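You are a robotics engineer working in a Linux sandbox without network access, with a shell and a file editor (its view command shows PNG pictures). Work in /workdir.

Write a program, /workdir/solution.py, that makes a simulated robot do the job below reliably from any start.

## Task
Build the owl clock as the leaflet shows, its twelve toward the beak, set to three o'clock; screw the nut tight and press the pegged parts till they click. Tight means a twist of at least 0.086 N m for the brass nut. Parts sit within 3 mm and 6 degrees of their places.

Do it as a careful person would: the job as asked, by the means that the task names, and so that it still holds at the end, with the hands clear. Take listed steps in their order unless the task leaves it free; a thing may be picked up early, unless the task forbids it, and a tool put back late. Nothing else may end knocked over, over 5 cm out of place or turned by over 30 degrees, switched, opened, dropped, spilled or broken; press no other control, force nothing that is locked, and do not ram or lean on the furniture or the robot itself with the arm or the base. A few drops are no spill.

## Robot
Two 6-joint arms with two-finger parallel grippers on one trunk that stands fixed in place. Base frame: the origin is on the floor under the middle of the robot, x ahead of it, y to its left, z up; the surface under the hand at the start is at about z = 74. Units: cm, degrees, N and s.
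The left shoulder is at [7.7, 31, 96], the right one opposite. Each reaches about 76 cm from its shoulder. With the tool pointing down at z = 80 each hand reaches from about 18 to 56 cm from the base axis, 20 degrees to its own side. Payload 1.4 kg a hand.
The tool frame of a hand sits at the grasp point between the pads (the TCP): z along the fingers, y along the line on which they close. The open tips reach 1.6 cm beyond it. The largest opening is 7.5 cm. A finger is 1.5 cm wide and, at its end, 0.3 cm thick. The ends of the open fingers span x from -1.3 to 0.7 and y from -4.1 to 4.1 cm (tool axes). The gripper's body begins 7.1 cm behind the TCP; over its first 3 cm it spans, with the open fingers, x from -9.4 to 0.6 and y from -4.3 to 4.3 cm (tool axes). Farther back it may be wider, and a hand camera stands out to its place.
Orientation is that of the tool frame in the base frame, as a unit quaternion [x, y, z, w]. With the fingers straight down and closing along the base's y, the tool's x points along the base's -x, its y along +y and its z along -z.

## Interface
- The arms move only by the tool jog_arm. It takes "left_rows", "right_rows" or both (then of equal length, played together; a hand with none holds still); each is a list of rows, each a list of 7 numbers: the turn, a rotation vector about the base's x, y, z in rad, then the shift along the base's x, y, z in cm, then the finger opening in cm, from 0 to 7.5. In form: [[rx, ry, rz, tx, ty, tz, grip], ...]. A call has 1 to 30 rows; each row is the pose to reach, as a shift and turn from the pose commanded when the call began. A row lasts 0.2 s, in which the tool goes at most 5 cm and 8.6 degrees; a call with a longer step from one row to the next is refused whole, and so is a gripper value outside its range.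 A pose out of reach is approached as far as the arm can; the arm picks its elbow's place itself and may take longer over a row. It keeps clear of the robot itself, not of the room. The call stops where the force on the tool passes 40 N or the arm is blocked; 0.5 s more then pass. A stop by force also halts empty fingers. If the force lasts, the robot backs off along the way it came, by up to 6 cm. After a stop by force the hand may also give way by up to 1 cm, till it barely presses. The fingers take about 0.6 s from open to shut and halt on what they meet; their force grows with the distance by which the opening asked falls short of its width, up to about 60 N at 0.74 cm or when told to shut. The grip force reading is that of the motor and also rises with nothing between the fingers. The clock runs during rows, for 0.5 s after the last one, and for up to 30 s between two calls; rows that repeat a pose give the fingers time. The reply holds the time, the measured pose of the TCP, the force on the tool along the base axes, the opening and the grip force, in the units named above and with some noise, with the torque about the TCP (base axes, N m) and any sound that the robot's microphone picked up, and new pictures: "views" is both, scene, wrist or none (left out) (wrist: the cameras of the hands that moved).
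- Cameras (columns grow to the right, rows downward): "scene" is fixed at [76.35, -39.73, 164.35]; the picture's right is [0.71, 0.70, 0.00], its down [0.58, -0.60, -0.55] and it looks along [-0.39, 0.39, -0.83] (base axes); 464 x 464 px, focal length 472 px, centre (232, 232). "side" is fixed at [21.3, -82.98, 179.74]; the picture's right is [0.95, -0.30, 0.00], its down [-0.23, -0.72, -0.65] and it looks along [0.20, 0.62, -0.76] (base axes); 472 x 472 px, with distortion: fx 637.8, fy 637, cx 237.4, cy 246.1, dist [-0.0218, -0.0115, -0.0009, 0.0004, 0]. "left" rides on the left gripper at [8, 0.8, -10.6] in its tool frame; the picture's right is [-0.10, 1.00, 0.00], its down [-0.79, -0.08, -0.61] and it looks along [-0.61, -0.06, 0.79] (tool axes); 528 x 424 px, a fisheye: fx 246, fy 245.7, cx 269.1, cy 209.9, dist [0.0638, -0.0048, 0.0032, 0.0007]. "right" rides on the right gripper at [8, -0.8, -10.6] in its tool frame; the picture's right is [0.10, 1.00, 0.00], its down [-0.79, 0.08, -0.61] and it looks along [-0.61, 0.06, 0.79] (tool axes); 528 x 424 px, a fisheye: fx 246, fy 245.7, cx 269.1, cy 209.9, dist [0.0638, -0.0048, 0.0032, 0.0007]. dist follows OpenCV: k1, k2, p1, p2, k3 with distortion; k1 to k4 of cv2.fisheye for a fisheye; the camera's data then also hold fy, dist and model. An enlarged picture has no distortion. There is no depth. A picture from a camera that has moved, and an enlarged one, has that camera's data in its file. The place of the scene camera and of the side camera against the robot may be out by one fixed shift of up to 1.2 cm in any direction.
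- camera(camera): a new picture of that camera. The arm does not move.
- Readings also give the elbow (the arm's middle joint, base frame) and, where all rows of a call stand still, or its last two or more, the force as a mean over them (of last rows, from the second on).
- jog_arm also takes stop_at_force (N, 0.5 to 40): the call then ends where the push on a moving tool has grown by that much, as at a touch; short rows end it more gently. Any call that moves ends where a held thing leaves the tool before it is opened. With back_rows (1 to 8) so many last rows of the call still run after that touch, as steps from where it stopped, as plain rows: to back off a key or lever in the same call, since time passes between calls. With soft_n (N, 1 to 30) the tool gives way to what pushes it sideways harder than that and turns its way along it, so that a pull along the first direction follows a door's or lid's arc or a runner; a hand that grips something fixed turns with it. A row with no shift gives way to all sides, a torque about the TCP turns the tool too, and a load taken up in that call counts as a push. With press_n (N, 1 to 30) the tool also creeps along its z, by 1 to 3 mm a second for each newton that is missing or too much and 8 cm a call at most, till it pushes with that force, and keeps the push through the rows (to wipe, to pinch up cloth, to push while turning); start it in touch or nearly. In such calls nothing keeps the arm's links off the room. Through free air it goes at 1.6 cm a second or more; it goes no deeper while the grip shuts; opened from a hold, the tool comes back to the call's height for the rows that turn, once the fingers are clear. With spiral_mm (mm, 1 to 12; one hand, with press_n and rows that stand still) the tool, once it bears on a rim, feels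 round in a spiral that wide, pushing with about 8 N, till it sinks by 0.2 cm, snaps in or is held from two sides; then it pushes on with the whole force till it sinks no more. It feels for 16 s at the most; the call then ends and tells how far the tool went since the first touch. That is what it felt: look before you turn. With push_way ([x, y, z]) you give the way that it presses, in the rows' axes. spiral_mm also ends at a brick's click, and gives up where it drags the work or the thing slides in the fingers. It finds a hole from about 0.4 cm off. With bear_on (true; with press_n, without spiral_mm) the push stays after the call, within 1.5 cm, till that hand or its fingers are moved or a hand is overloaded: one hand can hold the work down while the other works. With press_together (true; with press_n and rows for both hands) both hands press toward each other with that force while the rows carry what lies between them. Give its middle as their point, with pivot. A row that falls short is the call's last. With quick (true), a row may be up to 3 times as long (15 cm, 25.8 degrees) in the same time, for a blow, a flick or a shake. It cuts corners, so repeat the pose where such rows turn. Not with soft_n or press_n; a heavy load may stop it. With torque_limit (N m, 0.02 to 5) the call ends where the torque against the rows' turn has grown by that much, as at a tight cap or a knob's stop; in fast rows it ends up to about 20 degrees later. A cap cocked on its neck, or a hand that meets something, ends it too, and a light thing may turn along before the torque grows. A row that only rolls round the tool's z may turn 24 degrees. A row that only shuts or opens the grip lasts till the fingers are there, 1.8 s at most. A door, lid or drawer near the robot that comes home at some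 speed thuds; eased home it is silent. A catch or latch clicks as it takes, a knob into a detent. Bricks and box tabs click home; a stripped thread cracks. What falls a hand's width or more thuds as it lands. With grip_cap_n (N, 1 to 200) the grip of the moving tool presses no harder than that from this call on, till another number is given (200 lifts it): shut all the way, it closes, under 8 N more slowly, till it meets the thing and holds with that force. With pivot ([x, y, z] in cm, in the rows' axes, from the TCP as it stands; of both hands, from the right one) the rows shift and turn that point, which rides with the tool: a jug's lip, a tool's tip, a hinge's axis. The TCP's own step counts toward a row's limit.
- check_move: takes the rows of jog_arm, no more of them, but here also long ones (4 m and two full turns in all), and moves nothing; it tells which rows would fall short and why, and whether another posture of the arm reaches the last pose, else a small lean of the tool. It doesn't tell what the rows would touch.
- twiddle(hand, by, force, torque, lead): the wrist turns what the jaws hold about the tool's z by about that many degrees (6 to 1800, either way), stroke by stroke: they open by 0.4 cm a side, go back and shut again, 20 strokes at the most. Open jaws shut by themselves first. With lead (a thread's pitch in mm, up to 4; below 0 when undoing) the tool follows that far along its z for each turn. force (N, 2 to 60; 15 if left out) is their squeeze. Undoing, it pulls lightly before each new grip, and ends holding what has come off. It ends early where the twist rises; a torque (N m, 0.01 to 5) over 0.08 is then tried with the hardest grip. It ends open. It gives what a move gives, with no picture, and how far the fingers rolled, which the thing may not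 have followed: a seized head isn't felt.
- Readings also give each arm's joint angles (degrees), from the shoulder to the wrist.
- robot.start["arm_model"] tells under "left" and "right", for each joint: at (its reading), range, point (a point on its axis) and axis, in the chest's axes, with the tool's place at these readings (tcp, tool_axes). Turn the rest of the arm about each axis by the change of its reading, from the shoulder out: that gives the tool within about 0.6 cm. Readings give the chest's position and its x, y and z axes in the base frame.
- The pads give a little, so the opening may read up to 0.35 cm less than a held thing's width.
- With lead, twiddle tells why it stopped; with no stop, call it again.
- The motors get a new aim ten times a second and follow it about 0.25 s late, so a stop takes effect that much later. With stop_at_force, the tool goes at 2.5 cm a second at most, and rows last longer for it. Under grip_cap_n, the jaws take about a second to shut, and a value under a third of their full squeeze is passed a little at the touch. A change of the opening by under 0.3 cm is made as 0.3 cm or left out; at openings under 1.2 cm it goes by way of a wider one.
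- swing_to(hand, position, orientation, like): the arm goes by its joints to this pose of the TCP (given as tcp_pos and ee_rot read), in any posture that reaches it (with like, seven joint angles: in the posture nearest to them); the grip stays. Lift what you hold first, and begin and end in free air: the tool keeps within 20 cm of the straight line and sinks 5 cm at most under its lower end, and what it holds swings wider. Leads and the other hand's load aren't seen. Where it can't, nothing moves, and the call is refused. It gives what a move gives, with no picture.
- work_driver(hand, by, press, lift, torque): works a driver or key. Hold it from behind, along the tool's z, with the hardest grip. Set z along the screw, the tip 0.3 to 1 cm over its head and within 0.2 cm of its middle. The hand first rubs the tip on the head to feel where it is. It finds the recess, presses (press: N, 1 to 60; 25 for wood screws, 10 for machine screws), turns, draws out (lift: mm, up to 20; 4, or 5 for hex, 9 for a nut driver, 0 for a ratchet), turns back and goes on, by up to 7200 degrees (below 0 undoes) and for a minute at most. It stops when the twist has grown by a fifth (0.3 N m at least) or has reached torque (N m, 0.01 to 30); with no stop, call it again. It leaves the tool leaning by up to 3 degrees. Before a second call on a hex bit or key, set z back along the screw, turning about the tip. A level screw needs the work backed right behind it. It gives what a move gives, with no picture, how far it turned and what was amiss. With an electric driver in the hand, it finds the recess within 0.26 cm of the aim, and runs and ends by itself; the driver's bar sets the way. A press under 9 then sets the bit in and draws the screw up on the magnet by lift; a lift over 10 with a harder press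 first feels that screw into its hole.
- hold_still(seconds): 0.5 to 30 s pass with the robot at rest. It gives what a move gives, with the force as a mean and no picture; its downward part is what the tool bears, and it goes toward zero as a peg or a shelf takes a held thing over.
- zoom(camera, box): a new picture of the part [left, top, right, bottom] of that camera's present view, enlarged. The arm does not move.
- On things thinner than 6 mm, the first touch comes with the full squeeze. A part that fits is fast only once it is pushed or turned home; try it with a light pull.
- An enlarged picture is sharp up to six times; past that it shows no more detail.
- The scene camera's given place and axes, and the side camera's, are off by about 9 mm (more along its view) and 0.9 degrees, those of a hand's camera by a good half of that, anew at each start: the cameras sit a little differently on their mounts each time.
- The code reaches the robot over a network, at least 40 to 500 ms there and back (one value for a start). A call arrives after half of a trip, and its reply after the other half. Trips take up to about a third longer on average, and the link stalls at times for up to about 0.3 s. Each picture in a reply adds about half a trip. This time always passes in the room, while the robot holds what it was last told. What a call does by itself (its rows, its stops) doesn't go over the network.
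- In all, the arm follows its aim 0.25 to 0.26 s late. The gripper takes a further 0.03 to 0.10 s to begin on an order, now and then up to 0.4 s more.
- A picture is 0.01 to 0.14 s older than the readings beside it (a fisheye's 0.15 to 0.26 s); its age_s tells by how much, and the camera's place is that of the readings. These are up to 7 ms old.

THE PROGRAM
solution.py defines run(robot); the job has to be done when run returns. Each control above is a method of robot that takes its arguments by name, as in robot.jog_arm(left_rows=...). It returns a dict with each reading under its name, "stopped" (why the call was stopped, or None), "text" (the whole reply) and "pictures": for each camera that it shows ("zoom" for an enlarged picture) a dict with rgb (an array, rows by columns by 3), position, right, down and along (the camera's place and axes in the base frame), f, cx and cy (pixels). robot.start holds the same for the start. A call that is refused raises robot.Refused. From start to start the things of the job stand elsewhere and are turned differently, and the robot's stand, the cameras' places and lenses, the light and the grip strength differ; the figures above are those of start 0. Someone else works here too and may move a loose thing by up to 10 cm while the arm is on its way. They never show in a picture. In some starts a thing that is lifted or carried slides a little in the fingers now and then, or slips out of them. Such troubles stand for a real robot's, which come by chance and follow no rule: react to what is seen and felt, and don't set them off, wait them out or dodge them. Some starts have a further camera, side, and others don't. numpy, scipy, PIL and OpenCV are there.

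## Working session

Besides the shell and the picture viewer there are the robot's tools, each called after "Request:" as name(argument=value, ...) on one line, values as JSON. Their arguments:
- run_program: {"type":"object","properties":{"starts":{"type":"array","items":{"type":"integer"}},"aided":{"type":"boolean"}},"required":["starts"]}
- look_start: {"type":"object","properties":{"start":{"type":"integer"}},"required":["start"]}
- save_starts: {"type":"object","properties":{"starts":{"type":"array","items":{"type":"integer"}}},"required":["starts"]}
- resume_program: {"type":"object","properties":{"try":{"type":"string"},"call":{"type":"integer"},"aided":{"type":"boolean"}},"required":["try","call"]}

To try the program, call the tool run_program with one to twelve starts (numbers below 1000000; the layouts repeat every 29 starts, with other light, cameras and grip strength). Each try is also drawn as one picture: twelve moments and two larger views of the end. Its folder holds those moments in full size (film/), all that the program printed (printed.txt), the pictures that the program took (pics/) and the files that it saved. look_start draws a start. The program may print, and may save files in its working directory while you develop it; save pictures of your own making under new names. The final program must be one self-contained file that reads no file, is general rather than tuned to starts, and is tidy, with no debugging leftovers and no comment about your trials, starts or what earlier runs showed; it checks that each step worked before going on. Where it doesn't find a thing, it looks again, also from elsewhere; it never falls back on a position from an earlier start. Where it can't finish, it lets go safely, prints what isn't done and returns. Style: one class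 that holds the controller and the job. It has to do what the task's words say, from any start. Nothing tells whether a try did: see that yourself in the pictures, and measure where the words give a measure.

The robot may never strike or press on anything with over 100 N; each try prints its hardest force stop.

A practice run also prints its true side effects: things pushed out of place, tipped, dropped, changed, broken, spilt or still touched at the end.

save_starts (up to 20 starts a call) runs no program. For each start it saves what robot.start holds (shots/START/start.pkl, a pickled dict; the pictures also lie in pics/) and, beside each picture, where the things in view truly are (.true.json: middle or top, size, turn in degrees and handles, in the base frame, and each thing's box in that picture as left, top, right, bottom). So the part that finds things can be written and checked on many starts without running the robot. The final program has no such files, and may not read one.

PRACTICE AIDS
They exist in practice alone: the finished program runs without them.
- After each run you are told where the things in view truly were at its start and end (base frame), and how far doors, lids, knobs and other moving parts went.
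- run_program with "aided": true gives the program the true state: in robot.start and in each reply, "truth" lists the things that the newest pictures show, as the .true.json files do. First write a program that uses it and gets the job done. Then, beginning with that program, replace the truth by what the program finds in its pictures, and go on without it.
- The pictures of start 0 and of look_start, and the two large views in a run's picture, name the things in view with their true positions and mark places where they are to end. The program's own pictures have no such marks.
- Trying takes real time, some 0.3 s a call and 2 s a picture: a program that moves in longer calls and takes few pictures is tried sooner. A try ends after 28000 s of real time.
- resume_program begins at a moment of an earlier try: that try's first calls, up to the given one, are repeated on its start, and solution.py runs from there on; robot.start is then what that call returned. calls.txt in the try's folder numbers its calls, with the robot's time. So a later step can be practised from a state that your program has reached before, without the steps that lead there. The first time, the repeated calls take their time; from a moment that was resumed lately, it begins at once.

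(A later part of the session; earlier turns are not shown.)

```bash
cd /workdir && sed -n 88,136p src/c_pictures.py; cat src/d_controller.py
```

```text
    for index, body in enumerate(model):
        if body.tint is None:
            continue
        lower, upper = (((eye - body.points) * normal).sum(1) > 0 for normal in (body.lower, body.upper))
        top = (body.upper[:, 2] > .999) & upper
        recess = body.lines in ('hole', 'waist')
        if body.lines == 'waist':
            shows = top & lower | (body.lower[:, 2] < -.999) & ~lower & ~upper
        else:
            shows = lower != upper if body.lines == 'outline' else top
        keep = np.flatnonzero(shows)
        for other in model:
            if other is not body and other.opaque and len(keep):
                merges = other.tint == body.tint and not recess
                margin = -.02 if recess or other.tint is None else .08
                keep = keep[~hidden_by(other, eye, body.points[keep], margin, merges)]
        outward = (body.lower + body.upper)[keep]
        outward[top[keep] | recess, 2] = 0
        parts.append((body.points[keep], body.along[keep], unit(outward) * (-1 if recess else 1),
                      np.full(len(keep), index)))
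    edges = Record(**dict(zip(('points', 'along', 'outward', 'body'), map(np.concatenate, zip(*parts)))))
    keep = inside(picture, apply(T, edges.points))
    for screen, place, margin in screens:
        back = inverse(place)
        points = apply(back @ T, edges.points)
        for body in screen:
            if body.opaque:
                keep &= ~hidden_by(body, back[:3, 3], points, margin)
    return subset(edges, keep)


def edge_normals(picture, edges, T):
    """The pixels of edge points, and the directions along and out of the edge in the picture."""
    pixels = project(picture, apply(T, edges.points))
    along = unit(project(picture, apply(T, edges.points + .01 * edges.along)) - pixels)
    outward = project(picture, apply(T, edges.points + .01 * edges.outward)) - pixels
    normal = along[:, ::-1] * [1, -1]
    return pixels, along, normal * np.where((outward * normal).sum(1) < 0, -1, 1)[:, None]


def find_edges(picture, model, edges, T, reach):
    """Seeks each edge point across its edge, up to reach pixels: its pixel, normal and clearness."""
    pixels, along, normal = edge_normals(picture, edges, T)
    pad = 8
    offsets = np.arange(-2 * reach - pad, 2 * reach + pad + 1) / 2
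    lines = pixels[:, None] + offsets[None, :, None] * normal[:, None]
    colours = sum(sample(picture['smooth'], lines + k * along[:, None]) for k in (-1, 0, 1)) / 3
    drop = np.zeros((len(pixels), len(offsets) - 2 * pad))
    for index in np.unique(edges.body):
# ------------------------------------------------------------------ the controller and the job

# An arm's errors: of its base, joint zeros, sag, backlash, the tool's seat, and a rest that wanders.
BASE, ZERO, SAG, BACKLASH, SEAT, WANDER = (slice(6 * k, 6 * k + 6) for k in range(6))
ARM_SPREAD = np.r_[.7, .7, .9, np.array([.8, 1.2, .8, 1, 1, 1, 2, 2, 1.5, .01, .05, .08, .3, .3, .01,
                                         .15, .1, .06, .1, .12, .06]) * DEG,
                   .3, .3, .3, np.array([.5, .5, 4, .05, .05, .06, .1, .08, .08]) * DEG]
ARM_USUAL = np.r_[np.zeros(15), np.array([.4, .3, 0, -.2, -.1, 0, -.03, -.13, -.02]) * DEG, np.zeros(12)]
FRICTION = np.array([.5, 1.3, 1.1, .8, .75, .75]) * DEG
STIFFNESS, PLAY = np.array([80, 80, 80, 10, 10, 10]), .2 * DEG
WAYS, RUN_UP, EASE = np.array([1, 1, 1, -1, 1, 1]), 3 * DEG, FRICTION * [.4, .6, .6, .6, .4, .6]
FINGER_POINTS = np.unique((np.vstack([body.points for body in gripper_model(0)[2:]]) / .35).round(), axis=0,
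                          return_index=True)[1]
FINGER_POINTS = np.vstack([body.points for body in gripper_model(0)[2:]])[FINGER_POINTS]
FINGER_POINTS = FINGER_POINTS[FINGER_POINTS[:, 2] > -5]
LEAST_ELBOW = ELBOW_BEND + 12 * DEG
REGRASP_COST = 3.
HOVER, ON_PEG = .5, .3
HELD_SPREAD = np.array([.04, .06, .04, .6 * DEG, 1.5 * DEG, 1.5 * DEG])
SLID_SPREAD = np.array([.3, .08, .3, 1.5 * DEG, 8 * DEG, 3 * DEG])
OFFSETS = np.array(list(itertools.product(np.linspace(-.36, .36, 25), repeat=2)))
CARRY_GRIP, NUT_GRIP, FIRM_GRIP = 30, 32, 55
NUT_PITCH, NUT_RUN, NUT_HOLD, NUT_TWIST = .1, .6, .36, .12


@contextlib.contextmanager
def going_on():
    """Reports a setback, which is raised as an InterruptedError, and lets the work go on."""
    try:
        yield
    except InterruptedError as setback:
        print(f'Setback: {setback}.')


class OwlClockBuilder:
    """Finds the parts, carries each to its place on the board and makes it fast."""

    def __init__(self, robot):
        self.robot = robot
        self.reply = robot.start
        self.state = np.tile(ARM_USUAL, 2)
        self.spread = np.diag(np.tile(ARM_SPREAD, 2) ** 2)
        self.arms = [self.describe_arm(index, hand) for index, hand in enumerate(HANDS)]
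        self.things = []
        self.board = None
        self.steps = leaflet_steps()
        self.working = self.arms[0]
        self.clicked = False
        self.cut_short = False
        self.knocks = 0
        self.lost_at = None
        self.twists = []
        self.known_table = np.zeros((0, 2))

    # -------------------------------------------------------------- where the arms are

    def describe_arm(self, index, hand):
        start = self.robot.start
        model = start['arm_model'][hand]
        chest = np.subtract(start[hand + '_tcp_pos'], model['tcp'])
        shoulder = chest + [*model['point'][0][:2], model['point'][1][2]]
        q = self.joint_angles(hand, model['at'])
        limits = np.sort([self.joint_angles(hand, ends) for ends in np.transpose(model['range'])], axis=0)
        tool = forward(shoulder, q)
        mount = inverse(tool) @ self.camera_reading(start['pictures'][hand])
        return Record(hand=hand, shoulder=shoulder, limits=limits,
                      errors=np.arange(36) + 36 * index, q=q, aim=tool, anchored=False, pull=np.zeros(6),
                      friction=np.array([FRICTION, -FRICTION]), given_mount=mount, mount=mount,
                      gap=start[hand + '_finger_gap'], grip=7.5, holds=None, approaches=0)

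    @staticmethod
    def joint_angles(hand, readings):
        """The six joint angles, those of the mirrored right arm counted like the left arm's."""
        q = np.array(readings)[[0, 1, 3, 4, 5, 6]] * DEG
        return q if hand == 'left' else q * [-1, 1, 1, 1, -1, -1] + [0, 0, 0, 0, np.pi, 0]

    @staticmethod
    def camera_reading(picture):
        axes = np.array([picture['right'], picture['down'], picture['along']]).T
        return pose(picture['position'], Rotation.from_matrix(axes).as_matrix())

    @staticmethod
    def bending(errors, q, pull):
        """By how much the joints truly differ from their readings; pull tells which way each last went."""
        pitch = np.cumsum(q[..., 1:4], -1) - [0, ELBOW_BEND, 0]
        load = np.zeros(q.shape)
        load[..., 3:0:-1] = np.cumsum((np.sin(pitch) * [7.5, 5, 1.4])[..., ::-1], -1)
        load[..., 4] = .6 * np.cos(q[..., 4]) * np.cos(pitch[..., 2])
        return errors[ZERO] + errors[SAG] * load + errors[BACKLASH] * pull + errors[WANDER]

    def tool(self, arm, state=None, q=None):
        """Where the fingers truly are, or would be at the readings q."""
        errors = (self.state if state is None else state)[arm.errors]
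        q = arm.q if q is None else q
        chain = forward((0, 0, 0), q + self.bending(errors, q, arm.pull))
        return nudge(nudge(pose(arm.shoulder), errors[BASE]) @ chain, errors[SEAT])

    def camera(self, arm, state=None):
        return self.tool(arm, state) @ arm.mount

    def solve(self, arm, T, pull=0.):
        """The readings at which the fingers truly are at T (one pose or many), and the reach to spare."""
        errors = self.state[arm.errors]
        base, seat = nudge(pose(arm.shoulder), errors[BASE]), nudge(np.eye(4), errors[SEAT])
        bent, spare = backward(np.zeros(3), inverse(base) @ T @ inverse(seat))
        return bent - self.bending(errors, bent, pull), spare

    def joints_for(self, arm, T, pull=0.):
        return self.solve(arm, T, pull)[0]

    def room(self, arm, T):
        """How freely the arm reaches T (one pose or many): 1 or more is ample, below 0 is not at all."""
        q, spare = self.solve(arm, T)
        to_limits = np.minimum(q - arm.limits[0], arm.limits[1] - q).min(-1)
        return np.minimum((spare - .3) / 3, (to_limits - 3 * DEG) / (12 * DEG))

    def note_joints(self, arm, q):
        keep = np.exp(-np.abs(q - arm.q).sum() / (40 * DEG))
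        wander = arm.errors[WANDER]
        self.state[wander] *= keep
        self.spread[wander] *= keep
        self.spread[:, wander] *= keep
        self.spread[wander, wander] += (1 - keep ** 2) * ARM_SPREAD[WANDER] ** 2
        arm.pull = np.clip(arm.pull + (q - arm.q) / PLAY, -1, 1)
        arm.q = q

    def listen(self, reply):
        self.clicked |= any(line.startswith('heard') and ('snap' in line or 'click' in line)
                            for line in reply['text'].splitlines())
        return reply

    def note(self, reply):
        """Takes in the readings of a reply; the TCP's place sharpens the rounded joint angles."""
        self.reply = self.listen(reply)
        for arm in self.arms:
            q = self.joint_angles(arm.hand, reply[arm.hand + '_joint angles'])
            places = np.array([forward(arm.shoulder, q + change)[:3, 3]
                               for change in np.vstack([np.zeros(6), 1e-4 * np.eye(6)])])
            slope = (places[1:] - places[0]).T / 1e-4
            miss = reply[arm.hand + '_tcp_pos'] - places[0]
            self.note_joints(arm, q + slope.T @ np.linalg.solve(slope @ slope.T + 100 * np.eye(3), miss))
            arm.gap = reply[arm.hand + '_finger_gap']
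        return reply

    # -------------------------------------------------------------- moving

    def play(self, arm, aims, pressing=False, **options):
        """Commands the poses one a row, with rows put in where a step is too long."""
        rows = []
        for before, aim in zip([arm.aim] + aims, aims):
            step = step_between(before, aim)
            count = int(max(np.linalg.norm(step[:3]) / 4.8, np.linalg.norm(step[3:]) / (8.3 * DEG))) + 1
            rows += [nudge(before, step * k / count) for k in range(1, count + 1)]
        for first in range(0, len(rows), 30):
            batch = rows[first:first + 30]
            numbers = [[*turn_of(aim @ inverse(arm.aim)), *(aim - arm.aim)[:3, 3], arm.grip] for aim in batch]
            reply = self.robot.jog_arm(**{arm.hand + '_rows': np.array(numbers).tolist()}, **options)
            arm.aim = batch[-1]
            self.note(reply)
            self.cut_short = bool(reply['stopped']) or 'out of reach' in reply['text']
            if self.cut_short:
                arm.aim, arm.anchored = forward(arm.shoulder, arm.q), False
                break
        if arm.holds and arm.gap < arm.holds.width - .35:
            raise InterruptedError(f'the {arm.holds.kind} has left the fingers')
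        if reply['stopped'] and not pressing:
            self.knocks += 'force' in reply['stopped']
            raise (RuntimeError if self.knocks > 2 else InterruptedError)('the hand was stopped on its way')

    def anchor(self, arm):
        """After a call that ended early, makes the commanded pose known again by commanding the present one."""
        if arm.anchored:
            return
        here = forward(arm.shoulder, arm.q)
        try:
            reply = self.robot.swing_to(hand=arm.hand, position=here[:3, 3].tolist(),
                                        orientation=Rotation.from_matrix(here[:3, :3]).as_quat().tolist(),
                                        like=list(self.reply[arm.hand + '_joint angles']))
        except self.robot.Refused:
            return
        arm.aim, arm.anchored = here, not reply['stopped']
        self.note(reply)

    def glide(self, arm, path, speed=3.5):
        """Follows a path of joint angles smoothly, each motor leading by its joint's friction."""
        path = np.array(path)
        path += np.outer(np.maximum(0, LEAST_ELBOW - path[:, 2]), [0, -.5, 1, -.5, 0, 0])
        path = np.array([arm.q, *np.clip(path, arm.limits[0] + 2.5 * DEG, arm.limits[1] - 2.5 * DEG)])
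        places = np.array([forward(arm.shoulder, q)[:3, 3] for q in path])
        lengths = np.maximum(np.linalg.norm(np.diff(places, axis=0), axis=1),
                             np.linalg.norm(np.diff(path, axis=0), axis=1) / (2.5 * DEG))
        marks = np.r_[0, np.cumsum(lengths + 1e-6)]
        left, pace, ticks = 0., .3, []
        while left < marks[-1]:
            ticks.append(marks[-1] - left)
            left += min(pace, speed, 1.2 + np.sqrt(1.2 * (marks[-1] - left)))
            pace *= 1.6
        lead = backward(arm.shoulder, arm.aim)[0] - arm.q
        rest, aims = arm.q, []
        for tick in ticks[::-1]:
            q = np.array([np.interp(tick, marks, column) for column in path.T])
            moving = np.abs(q - rest) > .08 * DEG
            lead = np.where(moving, np.where(q > rest, *arm.friction), lead + rest - q)
            rest = np.where(moving, q, rest)
            aims.append(forward(arm.shoulder, q + lead))
            lead = lead + q - rest
        self.play(arm, aims + aims[-1:])

    def line(self, arm, start, end):
        """Joint angles along the straight line between two true poses."""
        step = step_between(start, end)
        count = int(max(np.linalg.norm(step[:3]) / 2, np.linalg.norm(step[3:]) / (8 * DEG))) + 1
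        return [self.joints_for(arm, nudge(start, step * k / count)) for k in range(1, count + 1)]

    def set_grip(self, arm, opening, **options):
        arm.grip = float(np.clip(opening, 0, 7.5))
        self.play(arm, [arm.aim], **options)

    # -------------------------------------------------------------- where the things are

    def add_thing(self, kind, place, on=None):
        """Gives a thing six slots in the filter: x, y and yaw, and a rise and two tilts that are mostly nil."""
        thing = Record(kind=kind, model=MODELS[kind], slots=len(self.state) + np.arange(6),
                       on=None, z=TABLE, taken=None, in_hand=None, slid=False, width=0., done=False)
        self.state = np.r_[self.state, np.zeros(6)]
        self.spread = np.pad(self.spread, (0, 6))
        self.things.append(thing)
        self.put(thing, place, on)
        return thing

    def put(self, thing, place, on=None, spread=1.):
        """Takes the thing to lie level at this place, known to spread cm, on the table or on a thing."""
        local = place if on is None else inverse(self.place(on)) @ place
        thing.on, thing.z = on, local[2, 3]
        self.state[thing.slots] = local[0, 3], local[1, 3], yaw_of(local), 0, 0, 0
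        self.spread[thing.slots] = self.spread[:, thing.slots] = 0
        self.loosen(thing, spread)

    def loosen(self, thing, spread):
        turn = 1e-3 if thing.kind in ROUND else spread / (8 if thing.kind == 'board' else 3)
        self.spread[thing.slots, thing.slots] += np.array([spread, spread, turn, 0, 0, 0]) ** 2

    def tilt(self, thing, place):
        """Takes the thing to lie tilted as this pose is, at a height that is known only roughly."""
        self.state[thing.slots[4:]] = step_between(self.place(thing), place)[3:5]
        self.spread[thing.slots[3:], thing.slots[3:]] += np.array([.3, .08, .08]) ** 2

    def place(self, thing, state=None):
        for arm in self.arms:
            if arm.holds is thing:
                return self.tool(arm, state=state) @ thing.in_hand
        x, y, yaw, rise, *tilts = (self.state if state is None else state)[thing.slots]
        local = flat(x, y, thing.z + rise, yaw) @ pose(turn=(*tilts, 0))
        return local if thing.on is None else self.place(thing.on, state) @ local

    def snap(self, arm, points=None):
        """A picture by the hand's camera, enlarged on the world points if some are given."""
        if points is None:
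            picture = self.listen(self.robot.camera(camera=arm.hand))['pictures'][arm.hand]
        else:
            lens = self.robot.start['pictures'][arm.hand]
            size = np.array(lens['rgb'].shape[1::-1])
            pixels = np.clip(project(lens, apply(inverse(self.camera(arm)), points)), 0, size)
            half = np.clip(np.ptp(pixels, axis=0).max() / 2, 64, 150)
            middle = np.clip((pixels.max(0) + pixels.min(0)) / 2, half + 1, size - half - 1)
            corners = [int(v) for v in np.r_[middle - half, middle + half]]
            picture = self.listen(self.robot.zoom(camera=arm.hand, box=corners))['pictures']['zoom']
        self.note_joints(arm, backward(arm.shoulder, self.camera_reading(picture) @ inverse(arm.given_mount))[0])
        return dict(picture, smooth=cv2.GaussianBlur(picture['rgb'].astype('f4'), (0, 0), .7))

    def bounds(self, thing, margin):
        """World points round a thing, that far outside it."""
        corners = np.vstack([body.corners for body in thing.model])
        return apply(self.place(thing), (corners[:, None] + margin * np.c_[circle(1, 8), np.zeros(8)]).reshape(-1, 3))

    def hand_screens(self, arm):
        """The hand and what it holds, with poses in its camera's frame."""
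        hand = inverse(arm.mount)
        held = [(arm.holds.model, hand @ arm.holds.in_hand, .12)] if arm.holds else []
        return [(gripper_model(arm.gap), hand, .1), (GRIPPER_BODY, hand, .3)] + held

    def screens(self, arm, seen):
        """What may hide a thing from the arm's camera, with poses in the camera's frame."""
        back = inverse(self.camera(arm))
        near = [thing for thing in self.lying(seen) if thing is not self.board
                and np.linalg.norm((self.place(thing) - self.place(seen))[:2, 3]) < 25]
        return (self.hand_screens(arm)[:2 if seen is arm.holds else 3]
                + [(thing.model, back @ self.place(thing), .4 if thing.kind == 'face' and not seen.on else .12)
                   for thing in near])

    @staticmethod
    def fit_floor(thing, T):
        """The covariance that the faults of a model leave in a fit at T, however sharp the picture."""
        large = thing.kind == 'board'
        depth = np.r_[inverse(T)[:3, 3], 0, 0, 0] * (.001 if large else .006)
        return np.outer(depth, depth) + np.diag(np.r_[[.012] * 3, [(.06 if large else .6) * DEG] * 3] ** 2)

    def measure(self, arm, picture, thing, span=0., near=None):
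        """Fits a lying thing in a picture and, if the fit is good, updates the filter with it.

        The thing is sought up to span from where it is thought to be, or from the pose near.
        """
        guess = inverse(self.camera(arm)) @ self.place(thing)
        slots, below = arm.errors, thing
        while below:
            slots, below = np.r_[slots, below.slots], below.on
        slope = np.zeros((6, len(self.state)))
        for slot in slots:
            state = self.state.copy()
            state[slot] += 1e-4
            slope[:, slot] = step_between(guess, inverse(self.camera(arm, state)) @ self.place(thing, state)) / 1e-4
        large, floor, screens = thing.kind == 'board', self.fit_floor(thing, guess), self.screens(arm, thing)
        start = guess if near is None else inverse(self.camera(arm)) @ near
        if span:
            turns = [0.] if thing.kind in ROUND else np.arange(-2, 3) * (1.5 if large else 6) * DEG
            start = search_plane(picture, thing.model, start, span, turns, screens)
        leeway = .3 + span + np.linalg.norm((start - guess)[:3, 3])
        loose = slope @ self.spread @ slope.T + floor
        loose += np.diag([leeway, leeway, .02, .001, .001, 1e-3 if thing.kind in ROUND else .1 + leeway / 8]) ** 2
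        reaches = (16, 10, 6, 4, 3) if np.sqrt(loose[2, 2]) > .3 or not (large or span) else (10, 6, 4, 3)
        fit = fit_edges(picture, thing.model, guess, loose, screens, start, reaches)
        if fit.score < .5 or fit.count < (60 if large else 14):
            return None
        for _ in range(2):
            expected = slope @ self.spread @ slope.T + floor
            weights = np.linalg.inv(expected)
            narrowed = np.linalg.inv(fit.information + weights)
            step = narrowed @ fit.evidence
            fit.surprise = step @ weights @ step + (step - fit.step) @ fit.information @ (step - fit.step)
            if fit.surprise < 30:
                break
            log('  surprise', thing.kind, fit.surprise, fit.step / UNITS)
            self.loosen(thing, leeway)
            self.spread[arm.errors[WANDER], arm.errors[WANDER]] += (3 * ARM_SPREAD[WANDER]) ** 2
        else:
            return None
        gain = self.spread @ slope.T @ weights
        self.state += gain @ step
        self.spread -= gain @ (expected - narrowed) @ gain.T
        self.spread = (self.spread + self.spread.T) / 2
        return fit

    def mind_tab(self, arm, picture, part):
        """Turns the loose movement's square by quarters, so that its tab lies where the picture shows it."""
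        seen = inverse(self.camera(arm)) @ self.place(part)
        marks = tab_marks(picture, seen, self.screens(arm, part))
        log('tab', marks * 100)
        self.state[part.slots[2]] += np.argmax(marks * [1.3, 1, 1, 1]) * np.pi / 2

    def measure_held(self, arm, picture):
        """Fits the held part in a picture: as it was taken, unless it fits clearly better as having slid."""
        def fit_with(spread, starts, reaches):
            freedom = to_part @ np.diag(spread ** 2) @ to_part.T + floor / 2
            if part.kind in ROUND:
                freedom[5] = freedom[:, 5] = [0, 0, 0, 0, 0, 1e-8]
            fit = max((fit_edges(picture, part.model, guess, freedom + floor, screens, inverse(arm.mount) @ start, reaches)
                       for start in starts), key=lambda fit: fit.score)
            weighed = np.linalg.solve(freedom + floor, fit.step)
            fit.in_hand = nudge(part.taken, freedom @ weighed)
            fit.score *= fit.count >= 14 and fit.step @ weighed < 20
            return fit

        part = arm.holds
        guess, to_part = inverse(arm.mount) @ part.taken, np.kron(np.eye(2), part.taken[:3, :3].T)
        floor, screens = self.fit_floor(part, guess), self.screens(arm, part)
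        fit = max((fit_with(HELD_SPREAD, [part.in_hand], reaches) for reaches in ((4, 3), (10, 6, 4, 3))),
                  key=lambda fit: fit.score)
        if fit.score < .85:
            slid = fit_with(SLID_SPREAD, [pose((x, 0, z), (0, tilt * DEG, 0)) @ part.taken for x in (-.5, 0, .5)
                                          for z in (0, .5) for tilt in (-10, 0, 10)], (16, 10, 6, 4, 3))
            if slid.score > max(.5, fit.score + .12):
                log('SLID', part.kind, step_between(inverse(part.taken), inverse(slid.in_hand)) / UNITS, fit.score, slid.score)
                fit, part.taken, part.slid = slid, slid.in_hand, True
        if fit.score < .5:
            return None
        part.in_hand = fit.in_hand
        return fit

    def calibrate_camera(self, arm):
        """Finds how the camera sits on the hand from pictures of the fingers."""
        given = inverse(arm.given_mount)
        spread = np.diag([.5, .5, .5, .007, .007, .007]) ** 2
        information, evidence, start = np.linalg.inv(spread), np.zeros(6), None
        for opening in (7.5, 4.5, 2):
            self.set_grip(arm, opening)
            model = gripper_model(arm.gap)
            picture = self.snap(arm, None if start is None else apply(self.tool(arm), stack(circle(arm.gap / 2 + 2), 0)))
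            fit = fit_edges(picture, model, given, spread, [(GRIPPER_BODY, given, .5)], start,
                            (25, 16, 10, 6, 4, 3) if start is None else (10, 6, 4, 3))
            if fit.score > .5:
                information, evidence = information + fit.information, evidence + fit.evidence
                start = nudge(given, np.linalg.solve(information, evidence))
                arm.mount = inverse(start)
        self.set_grip(arm, 7.5)
```

```bash
cd /workdir && cat src/e_planning.py src/f_finding.py
```

```text
    # -------------------------------------------------------------- keeping clear

    def lying(self, without=None):
        return [thing for thing in self.things
                if thing is not without and all(thing is not arm.holds for arm in self.arms)]

    def relief(self, without=None, margin=.25):
        """A map of the heights of the lying things, each grown by the margin."""
        heights = np.full(MAP_SHAPE, TABLE, 'f4')
        solids = [(apply(self.place(thing), body.corners), body.opaque) for thing in self.lying(without)
                  if without is None or thing.on is not without for body in thing.model]
        for corners, filled in sorted(solids, key=lambda item: item[0][:, 2].max()):
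            outline = cv2.convexHull(map_cells(corners).astype('i4')[:, ::-1].copy())
            cv2.drawContours(heights, [outline], 0, float(corners[:, 2].max()), cv2.FILLED if filled else 1)
        return grown(heights, margin)

    @staticmethod
    def clearance(heights, tools, points):
        """How far points, riding with one tool pose or many, stay above a map of heights."""
        world = points @ np.swapaxes(tools[..., :3, :3], -1, -2) + tools[..., None, :3, 3]
        cells = map_cells(world)
        return (world[..., 2] - heights[cells[..., 0], cells[..., 1]]).min(-1)

    @staticmethod
    def hand_points(arm, *gaps):
        """Points on the fingers at these openings and on the camera, in the tool's frame."""
        camera = apply(arm.mount, stack(box(0, 0, 1.3), -2.6, -1.3, 0))
        return np.vstack([FINGER_POINTS * [1, side, 1] + [0, side * gap / 2, 0]
                          for gap in gaps for side in (-1, 1)] + [camera])

    def load_points(self, arm):
        """Points on the hand and on what it holds, in the tool's frame."""
        points = self.hand_points(arm, arm.gap, arm.grip)
        if arm.holds is None:
            return points
        return np.vstack([points] + [apply(arm.holds.in_hand, body.points[::4]) for body in arm.holds.model])

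    def park(self, arm):
        self.travel(arm, upright(27, arm.shoulder[1] * 1.5, 94, np.sign(arm.shoulder[1]) * 35 * DEG), 88)

    def use(self, arm):
        """Gives this arm the table: the other one goes aside."""
        if self.working is not arm:
            self.park(self.working)
            self.working = arm

    def route(self, arm, goal, height):
        """The joints' path that rises over what lies on the way, swings across and comes down to the goal."""
        start = self.tool(arm)
        q0, q1 = arm.q, self.joints_for(arm, goal)
        shares = np.linspace(0, 1, int(np.abs(q1 - q0).max() / (2 * DEG)) + 2)
        swing = np.array([forward(arm.shoulder, q0 + share * (q1 - q0)) for share in shares])
        swing[:, :3, 3] += np.outer(1 - shares, (start - swing[0])[:3, 3]) + np.outer(shares, (goal - swing[-1])[:3, 3])
        heights = self.relief(margin=1.5)
        if np.linalg.norm((goal - start)[:2, 3]) > 6:
            heights = np.maximum(heights, TABLE + (2.9 if arm.holds else 6.4))
        above = self.clearance(heights, swing, self.load_points(arm))
        height = max(height, (swing[:, 2, 3] - above).max() + 1.3)
        swing[:, 2, 3] = np.interp(shares, (0, 1), (max(height, start[2, 3]), max(height, goal[2, 3])))
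        first, last = (raised(T, max(0, height - T[2, 3])) for T in (start, goal))
        return [*self.line(arm, start, first), *self.joints_for(arm, swing[1:-1]), self.joints_for(arm, last),
                *self.line(arm, last, goal)]

    def travel(self, arm, goal, height=0.):
        """Takes the hand to a goal. Where the arm falls short, it draws in and sets out anew."""
        self.use(arm)
        arm.approaches = 0
        for _ in range(3):
            self.anchor(arm)
            self.glide(arm, self.route(arm, goal, height))
            if not self.cut_short:
                return
            self.anchor(arm)
            self.glide(arm, [arm.q + np.array([0, -14, 12, 2, 0, 0]) * DEG])
        raise InterruptedError('the arm does not get to where it is needed')

    def shift(self, arm, goal, speed=3.5):
        """Goes straight to the goal."""
        self.glide(arm, self.line(arm, self.tool(arm), goal), speed)

    def rise(self, arm, height):
        self.shift(arm, raised(self.tool(arm), height))

    # -------------------------------------------------------------- fine moves

    def play_joints(self, arm, aims, pressing=False):
        aims = np.clip(aims, arm.limits[0] + 1.5 * DEG, arm.limits[1] - 1.5 * DEG)
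        self.play(arm, [forward(arm.shoulder, q) for q in aims], pressing)

    def slopes(self, arm, q):
        """How fast the tool rises as each joint turns."""
        heights = np.array([self.tool(arm, q=q + change)[2, 3] for change in np.vstack([np.zeros(6), 1e-4 * np.eye(6)])])
        return (heights[1:] - heights[0]) / 1e-4

    def approach(self, arm, goal, height):
        """Backs off upward and comes to stand a height above a goal, by the shoulder alone short of it.

        Every joint arrives from its usual side, so that its friction and backlash are known.
        """
        if not arm.anchored:
            self.rise(arm, 1)
            self.anchor(arm)
        side = (WAYS < 0).astype(int), np.arange(6)
        q = self.joints_for(arm, goal, WAYS)
        q[1] += height / self.slopes(arm, q)[1]
        end = q + arm.friction[side]
        away = end - WAYS * (RUN_UP + 2 * FRICTION)
        rising = np.where([0, 1, 1, 0, 0, 0], away, backward(arm.shoulder, arm.aim)[0])
        arm.approaches += 1
        rest = end - WAYS * EASE
        self.play_joints(arm, [rising, away, away, *np.linspace(end - WAYS * RUN_UP, end, 6), end, rest, rest])
        if self.cut_short:
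            raise InterruptedError('the arm has no room to work')
        arm.pull = WAYS
        note('approach', (q - arm.q) / DEG, self.landing(arm, goal))
        learned = arm.friction[side] + np.clip(q - arm.q, -.8 * DEG, .8 * DEG) / min(8, .7 + arm.approaches)
        arm.friction[side] = np.clip(learned, WAYS * FRICTION - 1.3 * DEG, WAYS * FRICTION + 1.3 * DEG)

    def landing(self, arm, goal, load=np.eye(4)):
        """How far off the tool, or a load in it, will be when the shoulder alone has brought it down to a goal."""
        q = arm.q.copy()
        for _ in range(2):
            q[1] += (goal - self.tool(arm, q=q) @ load)[2, 3] / self.slopes(arm, q)[1]
        return (self.tool(arm, q=q) @ load - goal)[:2, 3]

    def dip(self, arm, depth):
        """Lowers the tool by the shoulder alone, while friction holds the other joints."""
        rest = backward(arm.shoulder, arm.aim)[0]
        end = rest.copy()
        end[1] = max(rest[1], arm.q[1] + arm.friction[0, 1]) - depth / self.slopes(arm, arm.q)[1]
        self.play_joints(arm, [*np.linspace(rest, end, 7)[1:], end])

    def come_down(self, arm, goal, height, wide=.2, deep=.33):
        """After an approach, lowers the tool to the goal; anew where it would land too wide or has sunk too deep."""
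        for attempt in range(9):
            if np.linalg.norm(self.landing(arm, goal)) < wide + .025 * attempt:
                for share in (.9, 1, 1):
                    depth = (self.tool(arm) - goal)[2, 3]
                    if depth > .07:
                        self.dip(arm, share * depth - max(0, depth - 2) / 5)
                note('down', (goal - self.tool(arm))[:3, 3])
                if (goal - self.tool(arm))[2, 3] < deep:
                    return
            self.approach(arm, goal, height)
        raise InterruptedError('the hand does not settle where it should')

    def strain(self, arm, force, q):
        """By how much each motor has to be set off from its joint to press straight down with a force."""
        return -force * self.slopes(arm, q) / 100 / STIFFNESS

    def push(self, arm, force):
        lead = np.where(WAYS > 0, *arm.friction) * [.4, 1, 1, 1, .4, .4]
        start, end = backward(arm.shoulder, arm.aim)[0], arm.q + lead + self.strain(arm, force, arm.q)
        self.play_joints(arm, [*np.linspace(start, end, 5)[1:], end], pressing=True)

    def relax(self, arm):
        """Takes the push off."""
        self.play_joints(arm, np.linspace(backward(arm.shoulder, arm.aim)[0], arm.q, 5)[1:], pressing=True)

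    # -------------------------------------------------------------- planning

    @staticmethod
    def openings(grasp):
        """The openings with which the fingers may come down round a part, the widest first."""
        return [min(7.5, grasp.width + spare) for spare in (2., 1.1)]

    def grasp_costs(self, arm, grasps, places, maps, spare):
        """For a part lying at each of the places, what each grasp costs; inf where it can't be done."""
        tools = places[..., None, :, :] @ np.array([grasp.tool for grasp in grasps])
        room = np.minimum(self.room(arm, tools), self.room(arm, raised(tools, 3)) + .1)
        costs = np.where(room > 0, 4 * (1 - np.minimum(room, 1)) ** 2, np.inf)
        for index, grasp in enumerate(grasps):
            points = self.hand_points(arm, grasp.width, min(7.5, grasp.width + spare))
            for heights, penalty in zip(maps, (np.inf, 1.5)):
                open_ = np.isfinite(costs[..., index])
                if open_.any():
                    blocked = self.clearance(heights, tools[..., index, :, :][open_], points) < .05
                    costs[..., index][open_] += np.where(blocked, penalty, 0)
        return costs

    @staticmethod
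    def fitting_costs(grasps):
        return np.array([grasp.cost + ((grasp.lean / DEG - 5) / 10) ** 2 for grasp in grasps])

    def goal_of(self, job):
        """Where a step's part belongs. The parts on the shaft are centred on the movement."""
        goal = self.place(self.board) @ job.place
        if job.top > 6:
            goal[:2, 3] = self.place(self.named('movement')[0])[:2, 3]
        return goal

    def named(self, kind):
        return [thing for thing in self.things if thing.kind == kind]

    def placing_costs(self, arm, job, part):
        """What each grasp costs at a step's place, and the turn that a round part should have there."""
        grasps = GRASPS[job.kind]
        maps = [self.relief(part, margin) for margin in (.2, .5)]
        costs = self.grasp_costs(arm, grasps, self.goal_of(job)[None], maps, .9)[0]
        costs += self.fitting_costs(grasps)
        if job.kind == 'nut':
            strokes = self.plan_strokes(self.goal_of(job))
            costs += [abs(wrap(self.heading(self.goal_of(job) @ grasp.tool) - strokes.start + .3))
                      if strokes.arm is arm and strokes.lean == grasp.lean else np.inf for grasp in grasps]
        turns = np.zeros(len(grasps))
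        if job.kind in ROUND:
            best = costs.reshape(-1, len(LEANS)).argmin(0) * len(LEANS) + np.arange(len(LEANS))
            best = np.resize(best, len(grasps))
            turns = np.array([grasps[b].heading - grasp.heading for b, grasp in zip(best, grasps)])
            costs = costs[best]
        return costs, turns

    def free_spots(self, part, yaws):
        """Poses on the free table, between the things, where the part could be laid down."""
        outlines = [apply(self.place(thing), body.corners)[:, :2] for thing in self.things for body in thing.model]
        self.known_table = cv2.convexHull(np.vstack(outlines + [self.known_table]).astype('f4'))[:, 0]
        spots = np.array([flat(x, y, TABLE, yaw) for x in np.arange(24, 56, 2.) for y in np.arange(-34, 56, 2.)
                          if cv2.pointPolygonTest(self.known_table, (x, y), True) > 3 for yaw in yaws])
        points = np.vstack([body.points[::3] for body in part.model] + [np.zeros((1, 3))]) * [1, 1, 0]
        return spots[self.clearance(self.relief(part, 1.6), spots, points) > -.01]

    def plan(self, job, part):
        """The cheapest next move for a part: to its place, or to a spot where it can be taken anew."""
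        grasps, here = GRASPS[job.kind], self.place(part)
        maps = [self.relief(part, margin) for margin in (.3, .9)]
        plans, picks, ends = [], [], []
        for arm in self.arms:
            picking = self.grasp_costs(arm, grasps, here[None], maps, 1.1)[0]
            picking += [1.5 * sum(hand is arm and tried is grasp for hand, tried in job.tried) for grasp in grasps]
            placing, turns = self.placing_costs(arm, job, part)
            best = (picking + placing).argmin()
            plans.append(Record(cost=picking[best] + placing[best], arm=arm, part=part, grasp=grasps[best],
                                turn=turns[best], spot=None))
            picking += [grasp.cost / 3 + (grasp.lean / DEG / 35) ** 2 + 2 * (grasp.lean > 48 * DEG) for grasp in grasps]
            picks += [(picking[k], arm, grasps[k]) for k in picking.argsort()[:5] if np.isfinite(picking[k])]
            ends += [(placing[k], arm, grasps[k]) for k in placing.argsort()[:24] if np.isfinite(placing[k])]
        least = min((end[0] for end in ends), default=np.inf) + REGRASP_COST
        if picks and min(plan.cost for plan in plans) > least:
            spots = self.free_spots(part, [0] if part.kind in ROUND else np.arange(0, 360, 20) * DEG)
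            onward = np.min([cost + self.grasp_costs(arm, [grasp], spots, maps, 1.1)[:, 0]
                             for cost, arm, grasp in ends], axis=0)
            onward += np.linalg.norm(spots[:, :2, 3] - here[:2, 3], axis=1) / 60
            order = onward.argsort()[:400]
            for cost, arm, grasp in picks:
                yaws = np.arange(0, 360, 30) * DEG if job.kind in ROUND else np.zeros(1)
                turned = spots[order, None] @ spin(2, yaws)
                total = cost + onward[order, None] + self.grasp_costs(arm, [grasp], turned, maps, 1.1)[..., 0]
                best = np.unravel_index(total.argmin(), total.shape)
                plans.append(Record(cost=total[best] + REGRASP_COST, arm=arm, part=part, grasp=grasp,
                                    turn=0., spot=turned[best]))
        return min(plans, key=lambda plan: plan.cost)

    def plan_drag(self, part):
        """The arm, the touch behind a part or else on its top, and the nearer spot to which the way is free."""
        here, heights, plans = self.place(part), self.relief(part, .7), []
        points = np.vstack([body.points for body in part.model])
        for arm, turn in itertools.product(self.arms, np.arange(-60, 61, 15) * DEG):
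            outward = bearing(arm.shoulder, here[:3, 3]) + turn
            along = flat(*middle_of(part.model), 0, outward - yaw_of(here))
            ahead, aside, up = apply(inverse(along), points).T
            edge = ahead[np.abs(aside) < 1].max()
            touches = [Record(width=1., cost=cost + abs(side) / 20, tool=along @ tool_on_part(
                           Record(x=x, y=0, heading=side * DEG, low=z, high=z), lean))
                       for x, z, cost in ((edge + .8, .1, 0), (edge - .5, up.max(), 15), (0, up.max(), 20))
                       for side in (-50, -25, 0, 25, 50) for lean in LEANS]
            for length in range(3, 16, 2):
                spots = np.array([pose(apply(flat(yaw=outward), [-way, 0, 0])) @ here for way in np.linspace(0, length, 16)])
                if self.clearance(heights, spots[2:], points[::3] * [1, 1, 0]).min() < -.01:
                    break
                costs = self.grasp_costs(arm, touches, spots[[0, -1]], [heights], 0).sum(0)
                costs += [touch.cost - length * np.cos(turn) for touch in touches]
                plans.append(Record(cost=costs.min(), arm=arm, touch=touches[costs.argmin()], spot=spots[-1]))
        plans = [plan for plan in plans if np.isfinite(plan.cost)]
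        if not plans:
            raise RuntimeError(f'the {part.kind} is out of reach')
        return min(plans, key=lambda plan: plan.cost)

    def working_costs(self, places):
        """For the board at each of the places, how hard its pegs are to reach."""
        return sum(np.min([self.grasp_costs(arm, GRASPS[job.kind], places @ job.place, [], 0)
                           + self.fitting_costs(GRASPS[job.kind]) for arm in self.arms], axis=(0, 2)).clip(0, 99)
                   for job in self.steps if job.kind != 'face' and job.part is None)

    def plan_board_shift(self):
        """The arm, grasp and spot for a small shift of the board that brings far pegs within reach, or None."""
        here, grasps, heights = self.place(self.board), GRASPS['board'], self.relief(self.board, .8)
        present = self.working_costs(here[None])[0]
        log('working cost', present)
        if present < 70:
            return None
        middle = flat(*middle_of(self.board.model))
        outline = np.vstack([body.points[::3] for body in self.board.model[:4]]) * [1, 1, 0]
        ways = np.array([[here @ middle @ flat(share * x, share * y, 0, share * turn * DEG) @ inverse(middle)
                          for share in (.4, .7, 1)] for x, y in np.vstack([circle(4, 12), circle(2, 6), [0, 0]])
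                         for turn in range(-24, 25, 8)])
        spots = ways[self.clearance(heights, ways, outline).min(1) > -.01, -1]
        if not len(spots):
            return None
        costs = np.array([self.grasp_costs(arm, grasps, spots, [heights], 1.1)
                          + self.grasp_costs(arm, grasps, here[None], [heights], 1.1) for arm in self.arms])
        costs += self.fitting_costs(grasps) / 3 + self.working_costs(spots)[:, None]
        arm, spot, grasp = np.unravel_index(costs.argmin(), costs.shape)
        log('after shift', costs.min(), six(inverse(here @ middle) @ spots[spot] @ middle), grasps[grasp].lean / DEG)
        return Record(arm=self.arms[arm], grasp=grasps[grasp], spot=spots[spot]) if costs.min() < present else None

    # -------------------------------------------------------------- finding the things

    def viewpoint(self, arm, target, back, height, turn=0., lean=8 * DEG):
        """The pose at a height that stands back from a target, or as near to that as the arm gets."""
        away, heading = target[:2] - arm.shoulder[:2], bearing(arm.shoulder, target) + turn
        for distance in np.arange(max(np.linalg.norm(away) - back, 25), 24, -1.):
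            T = upright(*(arm.shoulder[:2] + distance * unit(away)), height, heading, lean)
            if self.room(arm, T) > .3:
                break
        return T

    def overviews(self, arm):
        """Poses from which the arm's half of the table shows: its middle, near, far and far middle part."""
        side = np.sign(arm.shoulder[1])
        return [upright(x, 10 + side * y, z, -side * yaw * DEG, lean * DEG)
                for x, y, z, yaw, lean in ((33, 10, 99, 20, 22), (27, 32, 99, 0, 20), (47, 32, 97, 0, 28), (46, 12, 96, 20, 26))]

    def go_to_view(self, arm, view, height=0.):
        """Takes the hand to a pose from which to look, or as far toward it as the arm gets."""
        with going_on():
            self.travel(arm, view, height)

    def look_at(self, arm, thing, span=0.):
        """Measures a thing in an enlarged picture. A wide search also checks the movement's tab."""
        picture = self.snap(arm, self.bounds(thing, 1 + span))
        fit = self.measure(arm, picture, thing, span)
        if fit and thing.kind == 'movement' and span > 1.5:
            self.mind_tab(arm, picture, thing)
        return fit

    def look_at_board(self, arm):
        """Measures the board from where the hand is, also where it has been moved."""
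        picture = self.snap(arm)
        fit = self.board and self.measure(arm, picture, self.board)
        if fit and fit.score > .62:
            return fit
        found = find_board(top_view(picture, self.camera(arm), self.hand_screens(arm)))
        if found is None:
            return fit
        if self.board is None:
            self.board = self.add_thing('board', found)
            self.loosen(self.board, 4)
        log('  board sought', fit and fit.score, six(inverse(self.place(self.board)) @ found))
        return self.measure(arm, picture, self.board, 1.4, found) or fit

    def seek_board(self, arm):
        """Looks for the board from higher and higher up."""
        views = [self.viewpoint(arm, self.place(self.board)[:3, 3], 6, 91, 0, 16 * DEG)] if self.board else []
        for view in views + self.overviews(arm):
            self.go_to_view(arm, view)
            if self.look_at_board(arm):
                return
        raise RuntimeError('the owl board is not to be seen')

    def calibrate_arm(self, arm):
        """Learns the arm's errors by looking at the board in postures like those of the work."""
        for back, z, turn, lean in ((4, 90, 0, 12), (2, 85, -50, 0), (2, 85, 50, 0), (4, 86, 0, 28),
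                                    (4, 84, 95, 0), (4, 84, -95, 0), (8, 81, 10, 8)):
            middle = apply(self.place(self.board), [0, 4, 0])
            self.go_to_view(arm, self.viewpoint(arm, middle, back, z, turn * DEG, lean * DEG))
            if not self.look_at_board(arm):
                self.seek_board(arm)

    def missing(self, kind):
        return sum(job.kind == kind for job in self.steps) > len(self.named(kind))

    def forget(self, part):
        self.things = [thing for thing in self.things if thing is not part]
        for job in self.steps:
            if job.part is part:
                job.part = None

    def scan(self, arm, near=None):
        """Looks over the table from where the hand is and takes in the parts that are missing.

        Round the place near, a part may also lie on or against other things.
        """
        picture = self.snap(arm)
        self.measure(arm, picture, self.board, 1.)
        back, eye = inverse(self.camera(arm)), self.camera(arm)[:3, 3]
        known = [(thing.model[4 * (thing is self.board):], back @ self.place(thing), 0) for thing in self.lying()]
        blobs = find_blobs(top_view(picture, self.camera(arm), self.hand_screens(arm) + known))
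        for blob in sorted(blobs, key=lambda blob: (not blob.free, np.linalg.norm(blob.middle - eye))):
            stray = near is not None and np.linalg.norm((blob.middle - near)[:2]) < 16
            if not stray:
                blob.kinds = [kind for kind in blob.kinds if blob.free and .55 < blob.area / LOOKS[kind][1] < 1.7]
            if np.linalg.norm(blob.middle - eye) < 56 and any(map(self.missing, blob.kinds)):
                self.identify(arm, blob, stray)

    def identify(self, arm, blob, stray):
        """Takes an enlarged picture of a blob and adds the part whose model fits it best."""
        def spot_at(z):
            return blob.middle + (camera[:3, 3] - blob.middle) * (z - TABLE) / (camera[2, 3] - blob.middle[2])

        picture = self.snap(arm, blob.middle + stack(circle(np.sqrt(blob.area) * .7 + 2 + 2 * stray), 0))
        camera, screens = self.camera(arm), self.hand_screens(arm)
        local = apply(inverse(self.place(self.board)), spot_at(TABLE + 1.2))
        on = self.board if any((plate.planes @ [*local[:2], .6, 1]).max() < 0 for plate in self.board.model[:4]) else None
        rests = [(TABLE + 1.2 * bool(on), True)]
        if stray:
            rests += [(rests[0][0] + rise, False) for rise in (.5, 1.6)]
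        fits = []
        for kind, (z, level) in itertools.product(blob.kinds, rests):
            model = MODELS[kind]
            guess = inverse(camera) @ flat(*(spot_at(z)[:2] - middle_of(model)), z)
            turns = [0.] if kind in ROUND else np.arange(0, 360, 8) * DEG
            start = search_plane(picture, model, guess, 1.4 + stray, turns, screens)
            spread = np.r_[.5, .5, (.2, .01, .01) if level else (.5, .15, .15), 1e-3 if kind in ROUND else .15]
            fit = fit_edges(picture, model, start, np.diag(spread ** 2), screens, None, (10, 6, 4, 3) if level else (16, 10, 6, 4, 3))
            fits.append((fit.score + .12 * level, fit.score, kind, z, level, camera @ fit.pose))
        _, score, kind, z, level, found = max(fits, key=lambda fit: fit[0])
        log('blob', blob.middle[:2], round(blob.area, 1), stray, kind, round(float(score), 2), level, six(found))
        if (score > .6 and self.missing(kind)
                and all(np.linalg.norm((self.place(other) - found)[:2, 3]) > 2.3 for other in self.named(kind))):
            part = self.add_thing(kind, flat(*found[:2, 3], z if level else found[2, 3], yaw_of(found)), on)
            if not level:
                self.tilt(part, found)
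            if not self.measure(arm, picture, part, .4):
                self.forget(part)
            elif kind == 'movement':
                self.mind_tab(arm, picture, part)

    def survey(self):
        """Calibrates each arm and camera, and finds the board and the parts."""
        for arm in self.arms[::-1]:
            views = self.overviews(arm)
            self.go_to_view(arm, views[0], 90)
            self.calibrate_camera(arm)
            if not self.look_at_board(arm):
                self.seek_board(arm)
            self.calibrate_arm(arm)
            for view in views[1:3]:
                self.go_to_view(arm, view)
                self.scan(arm)
        for kind in LOOKS:
            self.seek(kind)

    def seek(self, kind, near=None):
        """Looks for the missing parts of a kind: round the place near if given, then everywhere."""
        views = []
        if near is not None:
            views = [(self.working, self.viewpoint(self.working, near, back, z, turn * DEG, lean * DEG))
                     for back, z, turn, lean in ((6, 92, 0, 12), (14, 94, 25, 24), (0, 90, -30, 16))]
        for arm in sorted(self.arms, key=lambda arm: arm is not self.working):
            views += [(arm, view) for view in self.overviews(arm)[::-1]]
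        for arm, view in views + [(arm, flat(2, 5, -4) @ view @ spin(2, 15 * DEG)) for arm, view in views[:-9:-1]]:
            if not self.missing(kind):
                return
            arm.grip = 7.5
            self.go_to_view(arm, view)
            self.scan(arm, near)
        if self.missing(kind):
            raise RuntimeError(f'no {kind} is to be seen')
```

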